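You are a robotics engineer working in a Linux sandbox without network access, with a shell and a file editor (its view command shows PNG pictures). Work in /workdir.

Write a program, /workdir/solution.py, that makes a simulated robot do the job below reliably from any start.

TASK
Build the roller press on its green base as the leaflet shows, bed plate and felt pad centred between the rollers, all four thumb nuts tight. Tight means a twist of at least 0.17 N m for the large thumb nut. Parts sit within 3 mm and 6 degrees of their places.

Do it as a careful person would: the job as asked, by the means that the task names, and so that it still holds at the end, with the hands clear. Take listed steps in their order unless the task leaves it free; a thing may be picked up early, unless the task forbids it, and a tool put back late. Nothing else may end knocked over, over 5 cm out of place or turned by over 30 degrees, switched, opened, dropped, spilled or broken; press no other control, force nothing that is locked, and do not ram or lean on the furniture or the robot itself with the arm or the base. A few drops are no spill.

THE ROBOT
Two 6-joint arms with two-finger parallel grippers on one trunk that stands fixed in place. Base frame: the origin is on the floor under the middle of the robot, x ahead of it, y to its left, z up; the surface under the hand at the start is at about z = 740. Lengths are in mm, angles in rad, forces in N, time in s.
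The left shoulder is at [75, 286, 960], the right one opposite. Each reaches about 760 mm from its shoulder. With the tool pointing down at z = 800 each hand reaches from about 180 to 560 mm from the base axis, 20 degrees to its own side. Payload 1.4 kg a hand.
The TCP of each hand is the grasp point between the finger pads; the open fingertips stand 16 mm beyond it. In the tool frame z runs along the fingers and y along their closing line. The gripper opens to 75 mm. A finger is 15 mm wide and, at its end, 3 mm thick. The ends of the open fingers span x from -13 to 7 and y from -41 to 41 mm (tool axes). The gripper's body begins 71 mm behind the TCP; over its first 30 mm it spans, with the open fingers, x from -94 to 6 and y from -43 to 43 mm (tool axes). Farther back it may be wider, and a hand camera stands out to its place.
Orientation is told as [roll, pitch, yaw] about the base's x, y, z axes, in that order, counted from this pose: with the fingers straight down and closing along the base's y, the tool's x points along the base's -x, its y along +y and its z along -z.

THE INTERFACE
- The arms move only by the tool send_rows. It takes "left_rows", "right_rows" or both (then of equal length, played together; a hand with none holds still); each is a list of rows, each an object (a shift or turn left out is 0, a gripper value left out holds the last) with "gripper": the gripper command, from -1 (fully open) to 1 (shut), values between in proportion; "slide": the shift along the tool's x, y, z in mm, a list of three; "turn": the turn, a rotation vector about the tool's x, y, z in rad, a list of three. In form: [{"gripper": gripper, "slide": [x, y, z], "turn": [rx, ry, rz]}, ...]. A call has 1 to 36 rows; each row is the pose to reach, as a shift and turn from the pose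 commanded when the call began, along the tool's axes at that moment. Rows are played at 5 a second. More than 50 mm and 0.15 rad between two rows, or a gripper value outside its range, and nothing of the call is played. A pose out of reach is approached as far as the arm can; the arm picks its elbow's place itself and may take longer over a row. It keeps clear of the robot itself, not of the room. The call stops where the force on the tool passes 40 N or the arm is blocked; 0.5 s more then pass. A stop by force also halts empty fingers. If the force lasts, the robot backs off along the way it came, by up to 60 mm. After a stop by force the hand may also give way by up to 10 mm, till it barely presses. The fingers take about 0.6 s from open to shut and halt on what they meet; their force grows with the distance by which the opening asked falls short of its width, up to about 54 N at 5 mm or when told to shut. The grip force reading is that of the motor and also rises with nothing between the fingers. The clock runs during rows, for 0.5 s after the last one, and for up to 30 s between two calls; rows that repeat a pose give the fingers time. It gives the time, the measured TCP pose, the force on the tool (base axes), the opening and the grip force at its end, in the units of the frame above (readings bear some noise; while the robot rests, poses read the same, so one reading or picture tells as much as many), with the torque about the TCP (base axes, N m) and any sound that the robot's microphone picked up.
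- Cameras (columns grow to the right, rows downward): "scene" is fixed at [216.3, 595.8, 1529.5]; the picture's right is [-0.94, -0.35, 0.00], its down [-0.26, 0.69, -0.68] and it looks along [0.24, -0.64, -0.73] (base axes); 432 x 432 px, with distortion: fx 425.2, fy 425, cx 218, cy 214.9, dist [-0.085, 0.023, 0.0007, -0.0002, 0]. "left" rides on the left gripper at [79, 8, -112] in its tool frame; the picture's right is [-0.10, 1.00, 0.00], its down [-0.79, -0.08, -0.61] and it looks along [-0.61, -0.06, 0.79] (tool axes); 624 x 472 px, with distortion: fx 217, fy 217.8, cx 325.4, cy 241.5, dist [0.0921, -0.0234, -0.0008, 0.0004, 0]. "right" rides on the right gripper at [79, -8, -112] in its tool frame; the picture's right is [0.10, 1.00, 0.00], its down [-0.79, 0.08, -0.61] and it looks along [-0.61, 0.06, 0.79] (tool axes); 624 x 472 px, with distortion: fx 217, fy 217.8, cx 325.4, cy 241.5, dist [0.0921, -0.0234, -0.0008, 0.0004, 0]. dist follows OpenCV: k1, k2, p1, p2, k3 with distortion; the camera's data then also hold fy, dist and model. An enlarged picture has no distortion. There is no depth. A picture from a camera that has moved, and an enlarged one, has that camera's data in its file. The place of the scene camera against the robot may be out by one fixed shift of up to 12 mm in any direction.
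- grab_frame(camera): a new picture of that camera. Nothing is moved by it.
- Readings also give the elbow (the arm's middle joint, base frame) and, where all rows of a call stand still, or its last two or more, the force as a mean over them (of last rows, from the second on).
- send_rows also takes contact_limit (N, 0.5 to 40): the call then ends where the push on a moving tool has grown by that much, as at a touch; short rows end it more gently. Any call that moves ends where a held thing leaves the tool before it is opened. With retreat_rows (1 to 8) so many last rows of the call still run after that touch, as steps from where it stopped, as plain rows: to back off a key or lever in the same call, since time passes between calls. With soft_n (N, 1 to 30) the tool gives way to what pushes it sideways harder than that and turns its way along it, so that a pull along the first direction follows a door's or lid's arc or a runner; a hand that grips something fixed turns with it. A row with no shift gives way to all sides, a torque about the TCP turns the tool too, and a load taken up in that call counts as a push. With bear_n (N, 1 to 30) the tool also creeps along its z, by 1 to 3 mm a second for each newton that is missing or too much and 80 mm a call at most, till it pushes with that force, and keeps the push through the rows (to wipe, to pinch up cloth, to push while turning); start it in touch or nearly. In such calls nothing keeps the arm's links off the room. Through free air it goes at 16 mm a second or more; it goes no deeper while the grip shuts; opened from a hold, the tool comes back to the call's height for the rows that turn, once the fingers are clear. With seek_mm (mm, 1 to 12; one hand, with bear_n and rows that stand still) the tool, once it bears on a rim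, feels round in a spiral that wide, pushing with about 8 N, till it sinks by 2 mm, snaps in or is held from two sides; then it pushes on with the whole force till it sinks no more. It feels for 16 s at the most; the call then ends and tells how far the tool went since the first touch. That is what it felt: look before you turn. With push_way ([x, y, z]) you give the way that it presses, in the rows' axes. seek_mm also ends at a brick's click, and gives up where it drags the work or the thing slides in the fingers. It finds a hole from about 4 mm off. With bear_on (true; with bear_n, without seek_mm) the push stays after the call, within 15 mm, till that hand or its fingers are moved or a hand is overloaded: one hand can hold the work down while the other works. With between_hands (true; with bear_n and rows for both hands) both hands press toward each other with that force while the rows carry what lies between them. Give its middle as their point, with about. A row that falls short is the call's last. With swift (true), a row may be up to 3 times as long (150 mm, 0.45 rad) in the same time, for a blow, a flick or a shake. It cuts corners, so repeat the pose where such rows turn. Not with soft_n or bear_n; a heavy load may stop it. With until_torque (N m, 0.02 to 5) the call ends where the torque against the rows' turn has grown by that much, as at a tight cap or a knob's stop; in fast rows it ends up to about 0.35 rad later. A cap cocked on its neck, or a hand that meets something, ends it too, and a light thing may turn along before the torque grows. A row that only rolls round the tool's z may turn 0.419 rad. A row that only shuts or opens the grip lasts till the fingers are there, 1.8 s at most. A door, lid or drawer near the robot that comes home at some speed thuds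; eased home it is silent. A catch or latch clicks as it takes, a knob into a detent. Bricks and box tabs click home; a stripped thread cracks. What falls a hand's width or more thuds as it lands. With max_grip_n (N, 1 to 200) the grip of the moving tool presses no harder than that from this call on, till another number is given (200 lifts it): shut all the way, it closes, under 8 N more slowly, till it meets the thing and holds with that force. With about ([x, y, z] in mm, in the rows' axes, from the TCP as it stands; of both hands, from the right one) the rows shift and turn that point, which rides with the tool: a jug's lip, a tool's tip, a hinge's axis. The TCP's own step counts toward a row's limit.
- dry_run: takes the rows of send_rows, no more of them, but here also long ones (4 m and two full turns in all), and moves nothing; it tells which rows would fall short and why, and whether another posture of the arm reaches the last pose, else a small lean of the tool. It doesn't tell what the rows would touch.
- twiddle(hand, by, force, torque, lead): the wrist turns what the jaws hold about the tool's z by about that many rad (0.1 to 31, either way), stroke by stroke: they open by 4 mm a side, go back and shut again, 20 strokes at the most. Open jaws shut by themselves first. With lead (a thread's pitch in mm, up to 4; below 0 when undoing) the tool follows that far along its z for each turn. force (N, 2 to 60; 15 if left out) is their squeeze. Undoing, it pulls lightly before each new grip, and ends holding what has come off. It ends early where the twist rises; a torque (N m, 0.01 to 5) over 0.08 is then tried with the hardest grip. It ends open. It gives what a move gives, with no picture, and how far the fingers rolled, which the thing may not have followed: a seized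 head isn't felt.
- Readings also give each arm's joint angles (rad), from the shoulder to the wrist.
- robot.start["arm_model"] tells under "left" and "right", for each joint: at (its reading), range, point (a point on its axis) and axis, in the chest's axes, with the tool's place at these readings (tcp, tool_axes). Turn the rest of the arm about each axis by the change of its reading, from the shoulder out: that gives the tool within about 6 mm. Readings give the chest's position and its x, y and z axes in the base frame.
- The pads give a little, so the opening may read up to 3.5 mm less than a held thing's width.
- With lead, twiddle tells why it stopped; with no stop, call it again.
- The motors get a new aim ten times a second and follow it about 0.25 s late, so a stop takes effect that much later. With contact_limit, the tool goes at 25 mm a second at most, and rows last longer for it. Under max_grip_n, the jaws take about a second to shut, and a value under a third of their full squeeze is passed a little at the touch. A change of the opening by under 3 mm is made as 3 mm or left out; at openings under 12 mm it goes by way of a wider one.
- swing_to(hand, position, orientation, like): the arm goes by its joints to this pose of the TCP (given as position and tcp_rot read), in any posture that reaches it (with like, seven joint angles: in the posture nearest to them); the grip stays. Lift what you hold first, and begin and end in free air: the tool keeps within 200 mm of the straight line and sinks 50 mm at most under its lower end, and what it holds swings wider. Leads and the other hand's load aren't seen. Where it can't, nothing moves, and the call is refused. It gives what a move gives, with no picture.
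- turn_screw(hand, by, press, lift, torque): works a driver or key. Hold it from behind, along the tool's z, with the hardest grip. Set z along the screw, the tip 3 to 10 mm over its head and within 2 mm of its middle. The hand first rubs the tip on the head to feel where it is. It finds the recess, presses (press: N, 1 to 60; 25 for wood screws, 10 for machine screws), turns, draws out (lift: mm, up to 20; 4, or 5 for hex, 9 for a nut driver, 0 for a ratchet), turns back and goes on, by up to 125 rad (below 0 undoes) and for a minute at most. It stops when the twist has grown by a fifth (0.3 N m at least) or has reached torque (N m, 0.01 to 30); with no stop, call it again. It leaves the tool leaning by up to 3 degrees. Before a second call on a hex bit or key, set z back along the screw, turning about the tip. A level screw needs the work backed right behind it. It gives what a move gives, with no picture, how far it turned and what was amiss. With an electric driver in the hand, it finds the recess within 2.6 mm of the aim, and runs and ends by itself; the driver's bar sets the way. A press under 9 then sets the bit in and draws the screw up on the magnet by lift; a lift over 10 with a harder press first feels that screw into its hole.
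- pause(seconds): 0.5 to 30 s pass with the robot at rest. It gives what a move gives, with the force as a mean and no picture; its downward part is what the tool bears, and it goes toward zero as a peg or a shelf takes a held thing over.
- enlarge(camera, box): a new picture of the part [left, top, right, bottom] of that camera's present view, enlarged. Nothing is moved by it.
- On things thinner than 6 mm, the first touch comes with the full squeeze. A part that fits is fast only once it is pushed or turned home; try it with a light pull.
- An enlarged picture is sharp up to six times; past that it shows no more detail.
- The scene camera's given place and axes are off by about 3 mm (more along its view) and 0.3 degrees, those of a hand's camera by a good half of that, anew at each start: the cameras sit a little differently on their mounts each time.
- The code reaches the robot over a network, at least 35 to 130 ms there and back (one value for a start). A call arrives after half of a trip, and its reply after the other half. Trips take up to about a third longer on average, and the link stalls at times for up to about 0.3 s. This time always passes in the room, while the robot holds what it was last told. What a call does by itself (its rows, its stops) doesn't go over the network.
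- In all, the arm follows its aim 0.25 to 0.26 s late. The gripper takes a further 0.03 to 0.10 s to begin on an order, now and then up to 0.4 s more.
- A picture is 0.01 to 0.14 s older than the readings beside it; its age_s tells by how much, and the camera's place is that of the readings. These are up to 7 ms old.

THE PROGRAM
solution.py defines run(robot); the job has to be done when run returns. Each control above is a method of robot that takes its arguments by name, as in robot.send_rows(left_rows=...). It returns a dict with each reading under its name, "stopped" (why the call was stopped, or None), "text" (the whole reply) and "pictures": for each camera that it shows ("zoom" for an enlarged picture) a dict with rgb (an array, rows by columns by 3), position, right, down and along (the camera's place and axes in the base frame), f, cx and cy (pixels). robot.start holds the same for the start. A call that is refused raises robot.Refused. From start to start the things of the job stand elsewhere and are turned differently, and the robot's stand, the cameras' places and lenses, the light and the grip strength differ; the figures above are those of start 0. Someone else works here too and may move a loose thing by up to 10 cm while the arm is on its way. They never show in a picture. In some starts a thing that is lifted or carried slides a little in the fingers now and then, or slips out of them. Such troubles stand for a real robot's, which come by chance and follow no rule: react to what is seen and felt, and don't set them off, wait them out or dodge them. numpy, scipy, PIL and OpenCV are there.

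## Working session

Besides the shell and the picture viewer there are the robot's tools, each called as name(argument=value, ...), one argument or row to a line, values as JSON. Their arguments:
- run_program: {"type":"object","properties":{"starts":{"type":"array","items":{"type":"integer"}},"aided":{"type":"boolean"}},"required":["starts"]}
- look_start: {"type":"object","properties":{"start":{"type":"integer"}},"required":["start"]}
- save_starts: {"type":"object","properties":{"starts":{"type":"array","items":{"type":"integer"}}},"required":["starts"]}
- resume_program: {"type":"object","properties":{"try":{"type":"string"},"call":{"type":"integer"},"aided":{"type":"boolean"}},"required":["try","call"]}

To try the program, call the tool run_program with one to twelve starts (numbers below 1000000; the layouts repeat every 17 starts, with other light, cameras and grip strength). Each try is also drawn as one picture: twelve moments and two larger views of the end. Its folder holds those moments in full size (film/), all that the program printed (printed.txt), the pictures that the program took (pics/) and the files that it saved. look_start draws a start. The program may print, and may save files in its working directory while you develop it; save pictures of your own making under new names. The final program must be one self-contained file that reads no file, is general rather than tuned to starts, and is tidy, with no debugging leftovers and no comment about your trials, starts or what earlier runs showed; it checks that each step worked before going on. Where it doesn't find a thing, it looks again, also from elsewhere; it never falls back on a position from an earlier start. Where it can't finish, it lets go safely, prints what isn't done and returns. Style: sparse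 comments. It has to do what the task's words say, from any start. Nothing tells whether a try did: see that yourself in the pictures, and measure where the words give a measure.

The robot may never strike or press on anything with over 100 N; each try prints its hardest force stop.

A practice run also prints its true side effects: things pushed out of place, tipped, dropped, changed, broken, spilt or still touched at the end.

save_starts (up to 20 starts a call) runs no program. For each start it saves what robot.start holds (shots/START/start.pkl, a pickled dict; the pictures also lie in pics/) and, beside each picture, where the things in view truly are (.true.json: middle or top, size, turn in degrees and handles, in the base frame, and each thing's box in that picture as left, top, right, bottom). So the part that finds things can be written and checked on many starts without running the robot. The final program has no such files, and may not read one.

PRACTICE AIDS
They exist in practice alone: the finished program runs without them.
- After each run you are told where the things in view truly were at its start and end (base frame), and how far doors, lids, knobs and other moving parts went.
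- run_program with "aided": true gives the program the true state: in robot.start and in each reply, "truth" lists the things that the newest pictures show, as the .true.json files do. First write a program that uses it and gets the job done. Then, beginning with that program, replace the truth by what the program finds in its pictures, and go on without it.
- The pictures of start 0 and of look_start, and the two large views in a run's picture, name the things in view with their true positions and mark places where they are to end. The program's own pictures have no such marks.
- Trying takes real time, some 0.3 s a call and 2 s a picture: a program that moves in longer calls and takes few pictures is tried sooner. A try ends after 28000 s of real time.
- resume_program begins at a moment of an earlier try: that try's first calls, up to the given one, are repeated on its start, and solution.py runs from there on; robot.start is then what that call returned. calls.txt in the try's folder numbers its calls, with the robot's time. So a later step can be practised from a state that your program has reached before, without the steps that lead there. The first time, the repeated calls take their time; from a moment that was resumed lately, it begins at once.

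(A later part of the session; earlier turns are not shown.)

```bash
cd /workdir; cat src/f_planner.py; cat src/d_models.py
```

```text
# ---------------------------------------------------------------- planning

NEVER, HOVER, RELAY, STROKE_STEP = 1e6, 45., 4., PI / 24
GOOD = {PLATE: 8, FELT: 9, RED: 8}


def strain(arm, T):
    """What it costs to work at these tool poses: for a stretched arm, joints near their ends and lean."""
    q = arm.solve(T, sag=False)
    free = slack(q)
    return np.where(free > 0.08, 12 * np.maximum(1.2 - q[..., 2], 0) ** 2 + 5 * np.maximum(0.25 - free, 0)
                    + 1.5 * (1 + T[..., Z, Z]), NEVER)


def slant(T, point):
    """What it costs that the hand's camera sees a point from the side, which blurs its distance."""
    sight = carry(T, [79, 0, -112]) - point
    return np.minimum(1.5 * (sight[..., :2] ** 2).sum(-1) / np.maximum(sight[..., Z], 1) ** 2, 3)


def rises(kind, seat):
    """Heights above its seat that a part passes on its way down over the studs."""
    return np.linspace(0, STUD_TOP + 8 - seat[Z, 3] + kind.half[Z], 5)


def pads(T):
    return carry(T, PADS)


def pinch_cost(gap):
    return np.where(gap > 1.5, np.maximum(8 - gap, 0) ** 2 / 12, NEVER)


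class Stop:
    """A pose in which a part is taken or left, with the cost for each arm, twin of the part and grasp.
    With skews, the fingers may also close askew and so turn the part their way."""

    def __init__(self, arms, bench, part, pose, heights=(0, HOVER), drop=None, extra=0., skews=(0.,)):
        self.arms, self.bench, self.part, self.pose, self.drop = arms, bench, part, pose, drop
        self.heights, kind = np.union1d(heights, [8]), part.kind
        R = pose @ kind.twins
        self.twins, self.grasps = np.tile(np.nonzero(R[:, Z, :3] @ kind.grasps[:, :3, Z].T < -0.45), len(skews))
        self.skews = np.repeat(skews, len(self.twins) // len(skews))
        self.tools = R[self.twins] @ kind.grasps[self.grasps]
        self.tools = spun(self.tools, self.skews, pads(self.tools))
        self.widths = kind.widths[self.grasps]
        self.costs = np.array([np.maximum(strain(arm, self.tools), strain(arm, raised(self.tools, heights[-1]))) for arm in arms])
        self.costs += extra + (self.skews != 0) + 0.15 * self.widths * np.abs(self.skews)
        self.costs += slant(self.tools, pose[:3, 3]) * (0.3 if drop is None else 1) + NEVER * (self.widths > 60) * (drop is not None)
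        for width in np.unique(kind.widths):
            some = (self.costs.min(0) < NEVER) & (self.widths == width)
            self.costs[:, some] += pinch_cost(bench.headroom(self.tools[some], width + 6))
        self.openings = np.zeros(len(self.tools))

    def best(self):
        table = np.full((len(self.arms), len(self.part.kind.grasps)), NEVER)
        for row, cost in zip(table, self.costs):
            np.minimum.at(row, self.grasps, cost)
        return table.ravel()

    def pinch(self, choice):
        """The grasp in the part's frame, with its width, the opening and the skew."""
        kind = self.part.kind
        return kind.grasps[self.grasps[choice]], self.widths[choice], self.openings[choice], self.skews[choice]

    def choose(self, a, grasp):
        return np.where(self.grasps == grasp, self.costs[a], 2 * NEVER).argmin()

    def check(self, rest):
        """Adds what a close look shows to the choices that promise most, given what the rest of the way costs."""
        total = (self.costs + rest.reshape(len(self.arms), -1)[:, self.grasps]).min(0) + NEVER * (self.openings > 0)
        batch, kind = np.argsort(total)[:min(40, np.sum(total < total.min() + 2))], self.part.kind
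        others, own = [t for t in self.bench.things if t is not self.part], [Thing(kind, self.pose)]
        for width, skew in set(zip(self.widths[batch], self.skews[batch])):
            some = batch[(self.widths[batch] == width) & (self.skews[batch] == skew)]
            T = lifted(self.tools[some], self.heights) if self.drop is None else shift(0, 0, self.heights)[:, None] @ self.tools[some]

            def gap(opening, things):
                return clearance(T.reshape(-1, 4, 4), opening, things, 8).reshape(T.shape[:2]).min(0)

            if self.drop is None:
                openings = np.minimum(width + np.array([24, 11]) + 30 * abs(skew), 75)
                costs = np.array([risk + pinch_cost(gap(w, others))
                                  + NEVER * ((gap(w, own) < 1) | (self.bench.headroom(T[0], w) < 6.5))
                                  for w, risk in zip(openings, (0, 0.7))])
            else:
                openings, shut = np.minimum(width + np.array([14, 6]), 75), gap(width, others)
                costs = np.array([risk + pinch_cost(np.minimum(gap(w, others) + 2, shut)) for w, risk in zip(openings, (0, 0.3))])
            if skew:
                U = spun(self.pose, skew, pads(T[0]))
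                costs += NEVER * (np.min([t.gap(kind, U, 3) for t in others], 0) < 3)
                costs += NEVER * (self.bench.sunk(kind, U) > max(self.bench.sunk(kind, self.pose), 0) + 2)
            self.openings[some] = openings[costs.argmin(0)]
            for cost, arm in zip(self.costs, self.arms):
                cost[some] += costs.min(0) + NEVER * ~arm.allows(arm.solve(T, sag=False), width=openings[0]).all(0)


def cheapest(start, goals, relays, risks):
    """The cheapest chain of up to four moves, each as (arm, stop, choice, next stop, choice), and its cost."""
    stops, first = [start] + goals + relays, 1 + len(goals)
    table, risks = np.array([s.best() for s in stops]), np.tile(risks, len(start.arms))
    while True:
        togo, levels = np.r_[NEVER, np.zeros(len(goals)), np.full(len(relays), NEVER)], []
        for _ in range(4 if relays else 1):
            leave = table + togo[:, None]
            total = table + leave.min(0) + risks
            levels.append((total.argmin(1), leave.argmin(0), leave.min(0)))
            togo = np.r_[NEVER, np.zeros(len(goals)), total.min(1)[first:] + RELAY]
        cost, at, moves, sure = total[0].min(), 0, [], True
        if cost >= NEVER:
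            return NEVER, []
        for choice, target, onward in levels[::-1]:
            a, grasp = divmod(choice[at], len(start.part.kind.grasps))
            move, to = [start.arms[a]], target[choice[at]]
            for k, rest in ((at, onward + risks), (to, table[at] + risks)):
                move += [stops[k], stops[k].choose(a, grasp)]
                if not stops[k].openings[move[-1]]:
                    stops[k].check(rest)
                    table[k], sure = stops[k].best(), False
            moves.append(move)
            at = to
            if at < first:
                break
        if sure:
            return cost, moves


def free_spots(bench, part, things, count=14):
    """Places on the board with the most room round them, spread over the arms' common reach."""
    P = np.array([(x, y, BOARD + 5) for x in range(250, 520, 15) for y in range(-360, 361, 15)], float)
    room = np.min([bench.inward(P) + 25] + [t.kind.shape.distance(carry(inv(t.pose), P)) for t in things], 0)
    worth = np.where(room > min(part.kind.radius, 45) + 14, np.minimum(room, part.kind.radius + 45) - 0.05 * np.abs(P[:, Y])
                     - 0.05 * np.abs(P[:, X] - 370), -NEVER)
    spots = []
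    while len(spots) < count and worth.max() > -NEVER:
        spots.append(P[worth.argmax()] - [0, 0, 5])
        worth[norm(P[:, :2] - spots[-1][:2], axis=1) < 55] = -NEVER
    return spots


def resting_stops(arms, bench, part, rests, reserved=()):
    kind, stops, things = part.kind, [], [t for t in bench.things if t is not part] + list(reserved)
    for spot, rest in itertools.product(free_spots(bench, part, things), rests):
        for yaw in np.arange(6) * PI / 6 if kind not in (SPACER, NUT) else [0]:
            pose = shift(*spot) @ turn(Z, yaw) @ rest
            gap = min(t.gap(kind, pose, 3) for t in things)
            if gap > 12 and bench.inward(carry(pose, kind.corners)).min() > 6:
                stops.append(Stop(arms, bench, part, pose, extra=1.0 * (rest[Z, 3] > 22)))
    return stops


def seat_stops(arms, bench, part, base, seat):
    kind = part.kind
    return [Stop(arms, bench, part, raised(base @ seat, drop), rises(kind, raised(seat, drop)), drop, 0.25 * drop * (kind is not NUT))
            for drop in ((THREAD,) if kind is NUT else (0, 3, 6, 10))]


def plan(arms, bench, part, goals, relayed):
    """Moves that bring a part to one of the goals, straight or by way of other places."""
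    kind, relays, skews = part.kind, [], [0.]
    if relayed:
        rests = kind.rests[:1] if part.pose[Z, Z] > 0.9 or kind not in (BLACK, BRASS, RED) else kind.rests
        relays = resting_stops(arms, bench, part, rests)
        skews = [0.] + [s * a for s in (1, -1) for a in {PLATE: (.15, .26), FELT: (.15, .26)}.get(kind, (.25, .5))
                        if kind not in (SPACER, NUT, DRIVE, PLAIN)]
    return cheapest(Stop(arms, bench, part, part.pose, skews=skews), goals, relays, kind.risks)


def odd_grasp(arms, bench, part):
    """The best of many chance grasps, for a part that lies too awkwardly for the usual ones: cost, arm and pinch."""
    kind, n, best = part.kind, 20000, (NEVER, None, None)
    others = [t for t in bench.things if t is not part]
    for (closing, half, spots, _, risk), skew in itertools.product(kind.faces, (0, -.2, .2, -.4, .4)):
        width, plane = 2 * np.abs(closing[:3, Y]) @ half, 1 - np.abs(closing[:3, Y])
        opening = min(width + 11 + 30 * abs(skew), 75)
        if abs(skew) * width > 14 or skew and kind not in (BLACK, BRASS, RED, PLATE, FELT):
            continue
        tips = (spots[RNG.integers(len(spots), size=n)] + RNG.uniform(-1, 1, (n, 3)) * np.minimum(half + 9, 24)) * plane
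        G = shift(*tips.T) @ closing @ turn(Y, RNG.uniform(-PI, PI, n)) @ shift(0, 0, -FINGER[0, 0])
        twins = kind.twins[RNG.integers(len(kind.twins), size=n)]
        keep = (part.pose @ twins @ G)[:, Z, Z] < -0.45
        G, twins = G[keep], twins[keep]
        T = part.pose @ twins @ G
        cost = risk + 1.5 * kind.insecurity(inv(part.pose @ twins) @ lifted(T, 1.), half)[0] + (1 + 0.15 * width * abs(skew)) * (skew != 0)
        T = spun(T, skew, pads(T))
        strains = np.array([np.maximum(strain(arm, T), strain(arm, lifted(T, HOVER))) for arm in arms])
        points = hand_points(opening)
        H = carry(T, points)
        room = (H[..., Z] - bench.ground(H) - np.clip(-0.06 * points[:, Z], 0, 3)).min(1)
        cost += strains.min(0) + np.where(room > -0.5, 0.4 * np.maximum(2.5 - room, 0) ** 2, NEVER)
        for i in np.argsort(cost)[:300]:
            if cost[i] < best[0]:
                arm, path = arms[strains[:, i].argmin()], lifted(T[i], np.array([0, 8, HOVER]))
                turned = spun(part.pose, skew, pads(T[i]))
                if (arm.allows(arm.solve(path), 0.03, opening).all() and clearance(path, opening, [part], 8).min() > 1
                        and bench.sunk(kind, turned) < max(bench.sunk(kind, part.pose), 0) + 2):
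                    total = cost[i] + pinch_cost(clearance(path, opening, others, 8).min())
                    best = min(best, (total, arm, (twins[i] @ G[i], width, opening, skew)), key=lambda b: b[0])
    return best


def sweeping(base, goal):
    """The base at some places on its way to a goal."""
    return [Thing(BASE, B) for B in between(base.pose, goal, np.array([.25, .5, .75, 1]))]


def in_the_way(bench, base, goal):
    ghosts = sweeping(base, goal)
    return [t for t in bench.things if t is not base
            and min(g.gap(t.kind, t.pose, 4) for g in ghosts) < min(14, base.gap(t.kind, t.pose, 4) - 1)]


def site(arms, bench, base):
    """Where the base is best to work on, of the places that both hands can bring it to; None if it may stay."""
    def reach(B):
        studs = carry(B, [(x, y, 0) for x, y in STUDS])
        far = np.array([norm(studs[:, :2] - arm.foot[:2, 3], axis=1) for arm in arms])
        return max(far.min(0).max(), 475) + 0.4 * max(far.max(), 550) + 0.05 * norm((B - base.pose)[:2, 3])

    best, least = None, reach(base.pose) - 10
    for goal in sorted((shift(x, y) @ base.pose for x in range(0, -151, -10) for y in range(-60, 61, 15)), key=reach):
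        if reach(goal) < least and bench.inward(carry(goal, BASE.corners)).min() > 0:
            cost = reach(goal) + sum({NUT: 12, RED: 20, BLACK: 20, BRASS: 20, SPACER: 20}.get(t.kind, NEVER) for t in in_the_way(bench, base, goal))
            if cost < least and all(wall_grip(arm, bench, base, goal) is not None for arm in arms):
                best, least = goal, cost
    return best


def wall_grip(arm, bench, base, goal):
    """How an arm takes the base's wall on its side, in the base's frame."""
    side, near = arm.side * np.sign(base.pose[Y, X]), -np.sign(base.pose[X, Y])
    G = np.array([shift(72 * side, y * near, 45) @ turn(Z, yaw) @ turn(Y, pitch) @ DOWN @ shift(0, 0, -12)
                  for y in (0, 8, 16) for yaw in (PI / 2, -PI / 2) for pitch in np.radians(np.arange(-54, 55, 6))])
    cost = sum(strain(arm, raised(B @ G, h)) for B in (base.pose, goal) for h in (0, 80)) + 0.1 * np.abs(G[:, Y, 3])
    cost += pinch_cost(np.min([bench.clearance(raised(base.pose @ G, h), 28) for h in (0, 20, 50)], 0))
    cost += NEVER * ~arm.allows(arm.solve(goal @ G))
    return G[cost.argmin()] if cost.min() < 30 else None


def strokes(arms, bench, nut):
    """The widest swing round a nut that an arm can make: the arm and its tool poses, clockwise."""
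    angles, best = np.arange(0, 4 * PI, STROKE_STEP), (0., None, None)
    others = [t for t in bench.things if t is not nut]
    for arm, tilt in itertools.product(arms, np.radians([0, 8, 16, 24, 32, 40])):
        G = shift(0, 0, -2.5 + 4 * np.sin(tilt)) @ turn(Y, -tilt) @ DOWN @ shift(5 * np.tan(tilt), 0, -FINGER[0, 0])
        T = shift(*nut.pose[:3, 3]) @ turn(Z, -angles) @ G
        q = arm.solve(T)
        ok = arm.allows(q, 0.1) & (q[:, 2] > 0.75)
        ok[ok] = (clearance(T[ok], 40, others, 8) > 2) & arm.allows(arm.solve(raised(T[ok], 35)))
        runs = np.split(np.arange(len(T)), np.flatnonzero(~(ok[1:] & ok[:-1]) | (np.abs(np.diff(q, axis=0)).max(1) > 0.5)) + 1)
        run = max(runs, key=len)
        run = run[max(0, len(run) - 28) // 2:][:28]
        worth = (angles[run[-1]] - angles[run[0]]) * (1 - 0.6 * tilt) * min(1, q[run, 2].min())
        if worth > best[0]:
            best = worth, arm, T[run]
    return best[1:]


# ---------------------------------------------------------------- the press and the hand

TABLE, BOARD = 740., 749.
PLATE_TOP, STUD_TOP = 14., 118.4
STUDS = [(x, y) for y in (42, -42) for x in (26, -26)]


def base_shape():
    shape = Shape().slab([-105, -58, 0], [105, 58, PLATE_TOP], 2.8)
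    for x in (72, -72):
        shape.box([x - 4.8, -34.6, PLATE_TOP], [x + 4.8, 34.6, 54.25])
        for y in (29.3, -34.6):
            shape.box([x - 4.8, y, 54.25], [x + 4.8, y + 5.3, 60.15])
    for x, y in STUDS:
        shape.rod(Z, [x, y, 0], PLATE_TOP, STUD_TOP - 1, 3.85, (True, False)).ring(Z, [x, y, STUD_TOP], 2.9)
    return shape


def block(length, width, height):
    half = np.array([length, width, height]) / 2
    return Shape().box(-half, half)


def bar_shape(height, notch, hole):
    top, floor = height / 2, height / 2 - notch
    half = [(36, -top), (36, top)] + [(7, top), (5.5, top - 1.5), (5.5, floor + 2.5), (3, floor)] * (notch > 0)
    side, shape = half + [(-x, z) for x, z in half[::-1]], Shape()
    for (x, z), (u, w) in zip(side, side[1:] + side[:1]):
        shape.lines += [(np.array(p, float), np.array(q, float)) for p, q in
                        (((x, 7, z), (u, 7, w)), ((x, -7, z), (u, -7, w)), ((x, -7, z), (x, 7, z)))]
    shape.boxes = [(np.array([a, -7., -top]), np.array([b, 7., c])) for a, b, c in
                   ((-36, 36, floor), (-36, -7, top), (7, 36, top), (-36, -5.5, top - 1.5), (5.5, 36, top - 1.5))
                   [:5 if notch else 1]]
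    for x, z in itertools.product((26, -26), (top, -top)):
        shape.ring(Z, [x, 0, z], hole)
    return shape


def sleeve_shape(radius, height, hole):
    top = height / 2
    return Shape().rod(Z, [0, 0, 0], -top, top, radius).ring(Z, [0, 0, top], hole).ring(Z, [0, 0, -top], hole)


def roller_shape(*steps):
    shape = Shape().rod(X, [0, 0, 0], -32.8, 32.8, 15)
    for a, b, r in steps:
        shape.rod(X, [0, 0, 0], a, b, r, (r > 15, True)).rod(X, [0, 0, 0], -b, -a, r, (True, r > 15))
    return shape


# Cuts through a finger: z, x from and to, inner and outer face beyond half the opening.
FINGER = np.array([(15.5, -7, 6.3, 0, 2.8), (-12, -31, 6.6, 1.8, 7.5), (-38, -55, 7, 3.4, 18), (-55, -94, 7, 4.5, 24.5),
                   (-66, -94, 7, 4.5, 24.5)])
BODY = (Shape().box([-94, -43, -92], [7, 43, -65]).rod(Z, [-44, 0, 0], -275, -92, 34)
        .box([-20, -15, -130], [80, 15, -118]).box([70, -22, -138], [101, 22, -105]))
BODY_CORNERS = np.array([c for lo, hi in BODY.boxes for c in itertools.product(*zip(lo, hi))])


def hand_shape(width):
    shape = Shape().box([-94, -43, -92], [6, 43, -65]).rod(Z, [-44, 0, 0], -170, -92, 29)
    for side in (1, -1):
        for pair in zip(FINGER, FINGER[1:]):
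            shape.hull([(x, side * (width / 2 + y), z) for z, a, b, c, d in pair for x in (a, b) for y in (c, d)])
    return shape


FINGER_POINTS = np.array([(x, side * y, z) for z, a, b, c, d in np.vstack([np.linspace(*FINGER[:2], 5), FINGER[2:4]])
                          for x in (a, b) for y in (c + 1e-3, d) for side in (1, -1)])


PAD = np.array([(x, 0, z) for z in range(14, -2, -2) for x in np.arange(5, 0.87 * z - 20, -2)])
PADS = np.array([-2., 0, 10])


def hand_points(width):
    return np.vstack([FINGER_POINTS + np.sign(FINGER_POINTS) * [0, width / 2, 0], BODY_CORNERS])


def hand_gap(P, width):
    """The distance from points in the tool's frame to the hand."""
    x, y, z = P[..., X], np.abs(P[..., Y]) - width / 2, P[..., Z]
    back, front, inner, outer = (np.interp(-z, -FINGER[:, 0], c) for c in FINGER[:, 1:].T)
    g = np.stack([np.maximum(0.74 * (back - x), x - front), np.maximum(inner - y, 0.95 * (y - outer)),
                  np.maximum(z - FINGER[0, 0], FINGER[-1, 0] - z)], -1)
    return np.minimum(norm(np.maximum(g, 0), axis=-1) + np.minimum(g.max(-1), 0), BODY.distance(P))


HAND_CORNERS = np.array([(x, y, z) for y in (-45, 45) for x, z in ((0, 16), (-94, -60), (100, -100), (-80, -170))])


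# The least and most redness, yellowness and brightness of the materials.
GREEN, WOOD = [(-2, -1, -4), (-.33, 0, 0)], [(-.07, -.11, -2), (.1, .11, 1)]
DARK, STEEL = [(-.26, -.5, -5), (-.06, -.2, -.45)], [(-.22, -.4, -3), (-.05, -.17, 1)]
GOLD, CRIMSON, CREAM = [(-.2, .15, -4), (.4, 3, 1)], [(.22, -.4, -4), (2, .3, 1)], [(-.16, -.24, -3), (0, -.04, 1)]


def likeness(tints, colour):
    return np.clip(np.minimum(tints - colour[0], colour[1] - tints) / [.05, .06, .2] + 0.5, 0, 1).min(-1)


class Kind:
    """A sort of part. rests: how it may lie; faces: where the fingers may take it."""

    def __init__(self, name, colour, shape, mass=0., twins=(np.eye(4),), rests=(np.eye(4),), faces=(), squeeze=200):
        self.name, self.colour, self.shape, self.mass, self.squeeze = name, np.array(colour), shape, mass, squeeze
        self.cloud, self.twins, self.detail = shape.cloud(), np.array(twins), 2.2
        self.radius = (norm(self.cloud[:, :3], axis=1) + self.cloud[:, 3]).max()
        lo, hi = (self.cloud[:, :3] - self.cloud[:, 3:]).min(0), (self.cloud[:, :3] + self.cloud[:, 3:]).max(0)
        self.corners, self.half = np.array(list(itertools.product(*zip(lo, hi)))), (hi - lo) / 2
        P = np.random.default_rng(0).uniform(lo, hi, (2000, 3))
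        self.core = P[shape.distance(P) < -1.2][:40]
        self.rests = [shift(0, 0, np.abs(R[Z, :3]) @ self.half) @ R for R in rests]
        self.faces = [(closing, np.array(half, float), *rest) for closing, half, *rest in faces]
        if faces:
            self.grasps, self.widths, self.risks = (np.concatenate(c) for c in zip(*(self.pinches(*f) for f in self.faces if f[3])))

    def insecurity(self, G, half):
        """How poorly the pads hold a face, for a row of tool poses, and the number of their points on it."""
        P = carry(G, PAD)
        on = (np.abs(P) <= half).all(-1)
        count = np.maximum(on.sum(1), 1e-3)
        middle = (P * on[..., None]).sum(1) / count[:, None]
        spread = (norm(P - middle[:, None], axis=2) * on).sum(1) / count + 1e-3
        return 12 / count + (0.1 + 0.5 * self.mass) * norm(middle, axis=1) / spread, count

    def pinches(self, closing, half, spots, depths, risk):
        """Tool poses round a face, with their widths and risks. closing turns the tool's y onto the face's normal."""
        G, width = [], 2 * np.abs(closing[:3, Y]) @ half
        for R, spot, depth in itertools.product(closing @ turn(Y, np.radians(np.arange(0, 360, 10))), spots, depths):
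            way = np.where(np.abs(R[:3, Z]) < 1e-6, 1e-9, R[:3, Z])
            entry = ((half + np.sign(way) * spot) / np.abs(way)).min()
            G.append(shift(*(spot + way * (depth - entry - FINGER[0, 0]))) @ R)
        risks, count = self.insecurity(np.array(G), half)
        C = carry(inv(G), self.cloud[:, :3])
        good = (count >= 10) & (BODY.distance(C).min(1) > 8) & ((hand_gap(C, width + 2) - self.cloud[:, 3]).min(1) > 0)
        return np.array(G)[good], np.full(good.sum(), width), risk + risks[good]


def along(axis, *places):
    return np.outer(places, AXES[axis])


def bar(name, colour, height, notch, hole, mass):
    half = (36, 7, height / 2)
    twins = [R @ S for R in HALF_TURN for S in (np.eye(4), turn(X, PI))[:1 if notch else 2]]
    faces = [(np.eye(4), half, along(X, -28, -18, -9, 0, 9, 18, 28), (7, 10, 14), 0),
             (turn(Z, PI / 2), half, along(Z, 0), (7, 10, 14), 3)]
    faces += [(turn(X, s * PI / 2), half, along(X, -22, 22), (8, 12), 0) for s in (1, -1)[:2 if notch else 1]]
    rests = [np.eye(4), turn(X, PI / 2), turn(Y, PI / 2)] + [turn(X, PI)] * (notch > 0)
    return Kind(name, colour, bar_shape(height, notch, hole), mass, twins, rests, faces)


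def round_twins(axis, count):
    return [R @ S for R in turn(axis, np.arange(count) * 2 * PI / count) for S in (np.eye(4), turn(Y, PI))]


def sleeve(name, colour, radius, height, hole, mass):
    faces = [(np.eye(4), (3, radius, height / 2), along(Z, 0, height / 2 - 6), (8, 12), 0),
             (turn(X, PI / 2), (0.8 * radius, 0.8 * radius, height / 2), along(Z, 0), (), 0)]
    return Kind(name, colour, sleeve_shape(radius, height, hole), mass, round_twins(Z, 24), [np.eye(4), turn(Y, PI / 2)], faces)


def roller(name, mass, *steps):
    faces = [(np.eye(4), (33, 15, 2.5), along(X, *range(-28, 29, 7)), (8, 11), 0)]
    return Kind(name, STEEL, roller_shape(*steps), mass, round_twins(X, 36), faces=faces)


def sheet(name, colour, size, mass, squeeze):
    spots = along(X, *np.arange(-56, 57, 7))
    return Kind(name, colour, block(*size), mass, HALF_TURN, squeeze=squeeze,
                faces=[(np.eye(4), np.array(size) / 2, spots, (size[Z], size[Z] + 4), 0)])


HALF_TURN = [np.eye(4), turn(Z, PI)]
BASE = Kind('green press base', GREEN, base_shape(), 2.3, HALF_TURN)
BLACK = bar('black saddle', DARK, 32, 11, 4.35, 0.06)
BRASS = bar('brass saddle', GOLD, 20, 12.5, 4.35, 0.1)
RED = bar('red bar', CRIMSON, 10, 0, 4.6, 0.03)
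SPACER = sleeve('white spacer', CREAM, 7.5, 24, 4.5, 0.01)
NUT = sleeve('large thumb nut', GOLD, 11.6, 14, 4.25, 0.04)
NUT.shape = Shape().rod(Z, [0, 0, 0], -4, 7, 11.6).ring(Z, [0, 0, 7], 4.25)
NUT.detail, NUT.twins = 1.6, NUT.twins[::2]
DRIVE = roller('drive roller', 0.4, (33, 52, 5), (52, 64, 21.6))
PLAIN = roller('plain steel roller', 0.35, (33, 49, 5))
PLATE = sheet('press bed plate', STEEL, (190, 56, 8), 0.3, 200)
FELT = sheet('hard felt pad', CREAM, (120, 54, 4), 0.01, 8)
KINDS = [BASE, BLACK, BRASS, RED, SPACER, NUT, DRIVE, PLAIN, PLATE, FELT]
PROPPED = {kind: Kind('stand', WOOD, block(*size)) for kind, size in
           ((DRIVE, (46, 46, 18)), (PLAIN, (46, 46, 18)), (PLATE, (170, 56, 8)), (FELT, (110, 54, 8)))}
THREAD = 7.

# The leaflet's steps: each part and its place on the base.
STEPS = ([(BLACK, shift(0, y, 30)) for y in (42, -42)] + [(DRIVE, shift(0, 0, 40) @ turn(Z, PI / 2))]
         + [(PLATE, shift(0, 0, 59)), (FELT, shift(0, 0, 65))] + [(SPACER, shift(x, y, 58)) for x, y in STUDS]
         + [(BRASS, shift(0, y, 80)) for y in (42, -42)] + [(PLAIN, shift(0, 0, 82.5) @ turn(Z, PI / 2))]
         + [(RED, shift(0, y, 95)) for y in (42, -42)] + [(NUT, shift(x, y, 107)) for x, y in STUDS])


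class Thing:
    def __init__(self, kind, pose, flat=True):
        self.kind, self.pose, self.flat = kind, pose, flat

    def gap(self, kind, T, skip=1):
        """How far a part stays from this thing, for a row of its poses."""
        P = carry(inv(self.pose) @ T, kind.cloud[::skip, :3])
        return (self.kind.shape.distance(P) - kind.cloud[::skip, 3]).min(-1)


class Bench:
    """What stands on the table. board: its outline as middle, heading and half sizes."""

    def __init__(self, things, board, half):
        self.things, self.board, self.half, self.clutter = things, board, half, 0

    def inward(self, P):
        return (self.half - np.abs(carry(inv(self.board), P)[..., :2])).min(-1)

    def ground(self, P):
        return np.where(self.inward(P) > -2, BOARD, TABLE) + self.clutter

    def sunk(self, kind, T):
        """How deep a part would lie in the ground."""
        P = carry(T, kind.cloud[:, :3])
        return (np.where(self.inward(P) > 3, BOARD, TABLE) + kind.cloud[:, 3] - P[..., Z]).max(-1)

    def headroom(self, T, width):
        """How far the hand stays above the ground; the fingertips may come nearer than the rest."""
        points = hand_points(width)
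        H = carry(T, points)
        return (H[..., Z] - self.ground(H) + np.clip(0.2 * points[:, Z] + 3, 0, 6)).min(-1)

    def clearance(self, T, width, skip=()):
        return np.minimum(self.headroom(T, width), clearance(T, width, [t for t in self.things if t not in skip]))


def clearance(T, width, things, enough=30.):
    """How far the hand stays from the things, for a row of tool poses."""
    H, back, gap = carry(T, hand_points(width)), inv(T), np.full(len(T), float(enough))
    if things:
        apart = hand_gap(carry(back, [t.pose[:3, 3] for t in things]), width) - [t.kind.radius for t in things]
    for k, thing in enumerate(things):
        near, cloud = np.flatnonzero(apart[:, k] < gap), thing.kind.cloud
        if len(near):
            P = carry(back[near] @ thing.pose, cloud[:, :3])
            i, j = np.nonzero(np.maximum(P[..., Z] - 16, np.abs(P[..., Y]) - 62) - cloud[:, 3] < enough)
            np.minimum.at(gap, near[i], hand_gap(P[i, j], width) - cloud[j, 3])
            P = carry(inv(thing.pose), H[near])
            i, j = np.nonzero(((P > thing.kind.corners[0] - enough) & (P < thing.kind.corners[-1] + enough)).all(-1))
            np.minimum.at(gap, near[i], thing.kind.shape.distance(P[i, j]))
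    return gap
```

```bash
cd /workdir; cat s8.py; cat devl.py; grep CHECKPOINT runs/039_start8/log.txt; sed -n 294,301p src/h_builder.py
```

```text
from off import *
def layout2(s,flip=1):
    seen={}
    for f in sorted(glob.glob(f'/workdir/shots/{s}/pics/*.true.json')):
        for t in json.load(open(f))['things']: seen[(t['name'],tuple(round(c) for c in t['centre']))]=t
    arms,bench=layout(s); bench.board=bench.board@shift(0,0,0); bench.half=np.array([167,422.])
    for th in bench.things:
        t=[t for t in seen.values() if t['name']==th.kind.name and norm(np.array(t['centre'])-th.pose[:3,3])<1]
        if t and th.kind in (BLACK,BRASS,RED):
            p=th.pose[:3,3].copy()
            if 3<t[0]['tilt']<60:
                up=unit(np.array([bench.inward(p+e)-bench.inward(p-e) for e in AXES]))
                th.pose=shift(*p)@to_pose(np.r_[0,0,0,np.radians(t[0]['tilt'])*np.cross(up,AXES[Z])])@shift(*-p)@th.pose
            elif t[0]['tilt']>60 and th.pose[0,2]*flip<0: th.pose=th.pose@turn(X,PI)
    return arms,bench
if __name__=='__main__':
  for s in map(int,sys.argv[1:]):
    arms,bench=layout2(s)
    for t in bench.things[:]:
        if t.kind in (RED,SPACER,BLACK) and (t.pose[0,3]>565 or abs(t.pose[2,2])<.5) or t.kind is PLATE and t.pose[0,3]>600 and s in(0,14):
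            b=Bench([u for u in bench.things if u is t or u.kind is BASE or KINDS.index(u.kind)<0],bench.board,bench.half); t0=time.time()
            c,arm,p=odd_grasp(arms,b,t)
            print(s,t.kind.name[:5],t.pose[:3,3].round(),'%.1f'%c,arm and '%s w%d s%.1f %.0f° e%.2f'%(arm.name[0],p[1],p[3],np.degrees(np.arccos(-(t.pose@p[0])[2,2])),arm.solve(spun(t.pose@p[0],p[3],pads(t.pose@p[0])))[2]),'%.1fs'%(time.time()-t0),flush=True)
import sys,time,pickle,io,os
sys.path.insert(0,'/workdir')
from press import *
import press
np.set_printoptions(precision=3,suppress=True,linewidth=200)
def log(*a):
    with open('log.txt','a') as f: print(*a,file=f)
class Counter:
    def __init__(s,r,n=0): s.r=r; s.n=n; s.start=r.start; s.Refused=r.Refused; s.truth=r.start.get('truth'); s.last=r.start
    def __getattr__(s,k):
        f=getattr(s.r,k)
        def g(**kw):
            s.n+=1; o=f(**kw); s.last=o
            if o.get('truth'): s.truth=o['truth']
            return o
        return g
KN={k.name:k for k in KINDS}
def save(name,robot,obj):
    class P(pickle.Pickler):
        def persistent_id(s,o):
            if isinstance(o,Counter): return 'robot'
            if isinstance(o,Kind) and KN.get(o.name) is o: return o.name
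            if isinstance(o,Kind) and o.name=='stand': return 'stand:'+[k.name for k in PROPPED if PROPPED[k] is o][0]
    with open(name+'.ck','wb') as f: P(f).dump((robot.n,obj))
    log('CHECKPOINT',name,'call',robot.n)
def load(path,robot):
    class U(pickle.Unpickler):
        def persistent_load(s,p): return robot if p=='robot' else PROPPED[KN[p[6:]]] if p[:6]=='stand:' else KN[p]
    n,obj=U(open(path,'rb')).load()
    for a in getattr(obj,'arms',()):
        for k,v in dict(lag=LAG,bias=BIAS,before=a.q).items():
            if not hasattr(a,k): setattr(a,k,v)
    if robot is not None:
        robot.n=n; d=os.path.dirname(path); k=int(d.split('start')[-1])
        robot.start=dict(pickle.load(open(f'/workdir/shots/{k%17}/start.pkl','rb')),truth=None)
    return obj
def draw(v,items,others=(),scale=1.5):
    im=cv2.resize(v.rgb[...,::-1],None,fx=scale,fy=scale,interpolation=cv2.INTER_CUBIC)
    for sh,T in items:
        P,uv,n,L=v.edges(sh,T,others,4)
        if len(P)==0: continue
        d,w=v.match(uv,n,1.5)
        for (x,y),dd,ww in zip((uv+.5)*scale-.5,d,w): cv2.circle(im,(int(x*16),int(y*16)),12,(0,255,0) if abs(dd)<1 and ww>.2 else (255,0,255),-1,cv2.LINE_AA,4)
    return im
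def pack(v): return dict(rgb=v.rgb,f=v.f,cx=v.centre[0],cy=v.centre[1],pose=v.pose,blockers=v.blockers)
def unpack(d): return View(d,d['pose'],d['blockers'])
def tpose(t): return shift(*t['centre'])@turn(Z,np.radians(t['yaw']))
def down(p,yaw=0,pitch=0,roll=0): return shift(*p)@turn(Z,yaw)@turn(Y,-pitch)@turn(X,roll)@DOWN
def park(a): return a.solve(down([270,440*a.side,1010],0.5*a.side,0.3))
def safe(a,q,zmin=905):
    path=np.linspace(a.aim,q,12); ok=carry(a.tool(path),HAND_CORNERS)[...,Z].min(1)
    if ok.min()>min(zmin,ok[0]-1,ok[-1]-1): return [q]
    m=(a.aim+q)/2; m[1]-=.25; return [m,q]
def over(a,q,things): return a.route(q,things)
def calib(robot,n=8):
    arms=[Arm(robot,h) for h in ('left','right')]
    t=[t for t in robot.start['truth'] if 'base' in t['name']][0]; B=tpose(t)@shift(0,0,-59)
    for a in arms: a.swing(park(a))
    sights=[]; views=[]
    for a in arms:
        for k,q in enumerate(calibration_poses(a,B,n)):
            a.glide(safe(a,q),hold=3); wide=k<2
            v=a.look(carry(B,BASE_CORNERS),margin=40 if wide else 12); t0=time.process_time()
            c=sweep(v,BASE.shape,B,(0.22 if k==0 else 0.15 if k<3 else 0.07)*v.f,.2 if wide else .04,keep=6 if wide else 3)
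            f=max((Fit([v],BASE.shape,U) for U in c),key=lambda f:f.score)
            views.append((pack(v),f.pose,a.name,a.q,a.way,a.log[-1]))
            if f.score>.62: sights.append(sight(a,v,f)); B,r=calibrate(arms,B,sights)
        a.glide(safe(a,park(a)))
    log('res',r.round(1)); log(B[:3,3],heading(B))
    return arms,B,sights,views
def viewposes(a,P,things,dist=(170,240),slant=(0,.9),n=4000,seed=1,elbow=.9):
    rng=np.random.default_rng(seed)
    spot=turn(Y,rng.uniform(-.3,.3,n))@turn(X,rng.uniform(.2,.6,n))
    eye=turn(Z,rng.uniform(-PI,PI,n))@turn(Y,rng.uniform(*slant,n))@shift(0,0,rng.uniform(*dist,n))@turn(X,PI)@turn(Z,rng.uniform(-PI,PI,n))
    T=shift(*P)@eye@inv(spot)@inv(a.mount); q,c=a.solve(T),carry(T,HAND_CORNERS)
    ok=np.flatnonzero(a.allows(q,.12)&(T[:,2,2]<-.4)&(q[:,2]>elbow))
    ok=ok[clearance(T[ok],75,things)>25]
    return q[ok],unit(eye[ok,:3,3])
def truthmap(robot,B):
    t=[t for t in robot.start['truth'] if 'base' in t['name']][0]; return B@inv(tpose(t)@shift(0,0,-59))
def truththings(truth,M): return [Thing(KN[t['name']],M@tpose(t)@shift(0,0,-59*('base' in t['name']))@turn(X,PI/2*(t['tilt']>60))) for t in truth if t['name'] in KN]
def cube(P,r): return np.array(P)+r*np.array(list(itertools.product((1,-1),repeat=3)))

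def err(a,T): return to_vector(a.tool())[:3]-T[:3,3], np.degrees(to_vector(inv(T)@a.tool())[3:])
def tr(robot,name):
    robot.grab_frame(camera='scene'); return [(t['centre'],t['yaw'],t['tilt']) for t in robot.truth if name in t['name']]
def fix(arms):
    for a in arms:
        for k,v in dict(load=0.,load_at=np.zeros(3),unsure=False,held=None).items():
            if not hasattr(a,k): setattr(a,k,v)
_n=[0]
def _show(view,kind,fit,others,tag):
    os.makedirs('dbg',exist_ok=True); _n[0]+=1; im=draw(view,[(kind.shape,fit.pose)],others,1)
    cv2.putText(im,'%d %s %s %.2f'%(_n[0],tag,kind.name,fit.score),(3,16),0,.6,(0,255,255),1); cv2.imwrite('dbg/%03d.jpg'%_n[0],im)
    pickle.dump((pack(view),kind.name,fit.pose,others,tag),open('dbg/%03d.pkl'%_n[0],'wb'))
def _check(b,arm,part,tag):
    r=b.robot
    if not r.truth or tag=='turned' and np.random.rand()<.75: return
    r.grab_frame(camera=arm.name)
    B=[t for t in r.truth if 'base' in t['name']]
    if not B: return
    B=tpose(B[0])@shift(0,0,-59)
    for t in r.truth:
        p=carry(inv(B),t['centre'])
        if t['name']==part.kind.name and norm(p[:2]/[100,70])<1: log('     TRUTH',tag,p.round(1),t['yaw']-round(np.degrees(heading(B))),t['tilt'])
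press.show=_show; press.check=_check
def desc(moves):
    o=[]
    for arm,s0,i0,s1,i1 in moves:
        f=lambda s,i:'%.0f°/%.2f'%(np.degrees(np.arccos(-s.tools[i][2,2])),arm.solve(s.tools[i])[2])
        o.append('%s w%.0f %s>%s%s'%(arm.name[0],s0.widths[i0],f(s0,i0),f(s1,i1),' d%d'%s1.drop if s1.drop else ''))
    return '; '.join(o)
def retruth(robot,b,part):
    for a in b.arms:
        if a.held: a.held,a.load=None,0.
    if part not in b.bench.things: b.bench.things.append(part)
    for a in b.arms: b.park(a)
    robot.grab_frame(camera='scene'); t=[t for t in robot.truth if 'base' in t['name']][0]; M=b.base.pose@inv(tpose(t)@shift(0,0,-59))
    c=[x for x in truththings(robot.truth,M) if x.kind is part.kind]
    if 'roller' in part.kind.name: c[0].pose=c[0].pose@turn(Z,PI/2)
    part.pose=min(c,key=lambda x:norm(x.pose[:3,3]-part.pose[:3,3])).pose; log('RETRUTH',part.pose[:3,3])
def steps(robot,b,first,last):
    for k in range(first,last):
      for attempt in range(3):
        kind,seat=STEPS[k]; log('STEP',k,kind.name,max(a.reply['clock'] for a in b.arms)); 
        loose=[t for t in b.bench.things if t.kind is kind and norm(carry(inv(b.base.pose),t.pose[:3,3])[:2]/[100,60])>1]
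        c,m,part=min((plan(b.arms,b.bench,p,seat_stops(b.arms,b.bench,p,b.base.pose,seat))+(p,) for p in loose[:2]),key=lambda x:x[0]); log('%.1f'%c,desc(m))
        try:
            for arm,s0,i0,s1,i1 in m:
                b.pick(arm,part,s0,i0)
                (b.put if s1.drop is None else b.mount)(arm,part,s1,i1)
            break
        except Trouble as e:
            log('TROUBLE',e)
            if 'free way' in str(e): save('fail',robot,b); raise
            retruth(robot,b,part)
      save('s%d'%(k+1),robot,b)

def report(robot,b):
    T=robot.start.get('truth')
    if not T: return
    M=truthmap(robot,b.base.pose)
    if M[0,0]<0: M=truthmap(robot,b.base.pose@turn(Z,PI))
    for t in b.bench.things[1:]:
        c=[x for x in T if x['name']==t.kind.name and norm(carry(M,x['centre'])-t.pose[:3,3])<30]
        log(' FOUND',t.kind.name,t.pose[:3,3].round(),round(np.degrees(np.arccos(t.pose[2,2]))),t.flat,'%.2f'%t.rating,*[((t.pose[:3,3]-carry(M,x['centre'])).round(),x['tilt']) for x in c[:1]])
def guarded(f):
    import traceback
    def run(robot):
        try: f(robot)
        except Exception: log(traceback.format_exc()[-900:])
    return run
_persist=Builder.persist
def persist(self,step,*a,**k):
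    _persist(self,step,*a,**k); save('s%d%s'%(len(self.built),{'tighten':'t','centre':'c'}.get(step.__name__,'')),self.robot,self)
Builder.persist=persist
CHECKPOINT s3 call 235
CHECKPOINT s4 call 271
CHECKPOINT s4c call 274
CHECKPOINT s5 call 296
CHECKPOINT s5c call 300
CHECKPOINT s6 call 323
CHECKPOINT s7 call 350
CHECKPOINT s8 call 382
CHECKPOINT s9 call 407
CHECKPOINT s10 call 438
CHECKPOINT s11 call 465
CHECKPOINT s12 call 498
CHECKPOINT s12c call 535
CHECKPOINT s13 call 659
        note('   seated', height() - stop.drop, off(), ((arm.aim - arm.ease()) * 1000).round())
        self.release(arm, part, stop.openings[choice], top + 15 - stop.drop)
        part.pose = raised(self.base.pose @ seat, THREAD * (kind is NUT))
        check(self, arm, part, 'released')

    def wiggle(self, arm, T, point, twist):
        """Leads the held part round in a widening spiral about a pose that lies beyond what it rests on."""
        t = np.linspace(0, 6 * PI, 37)[1:]
```

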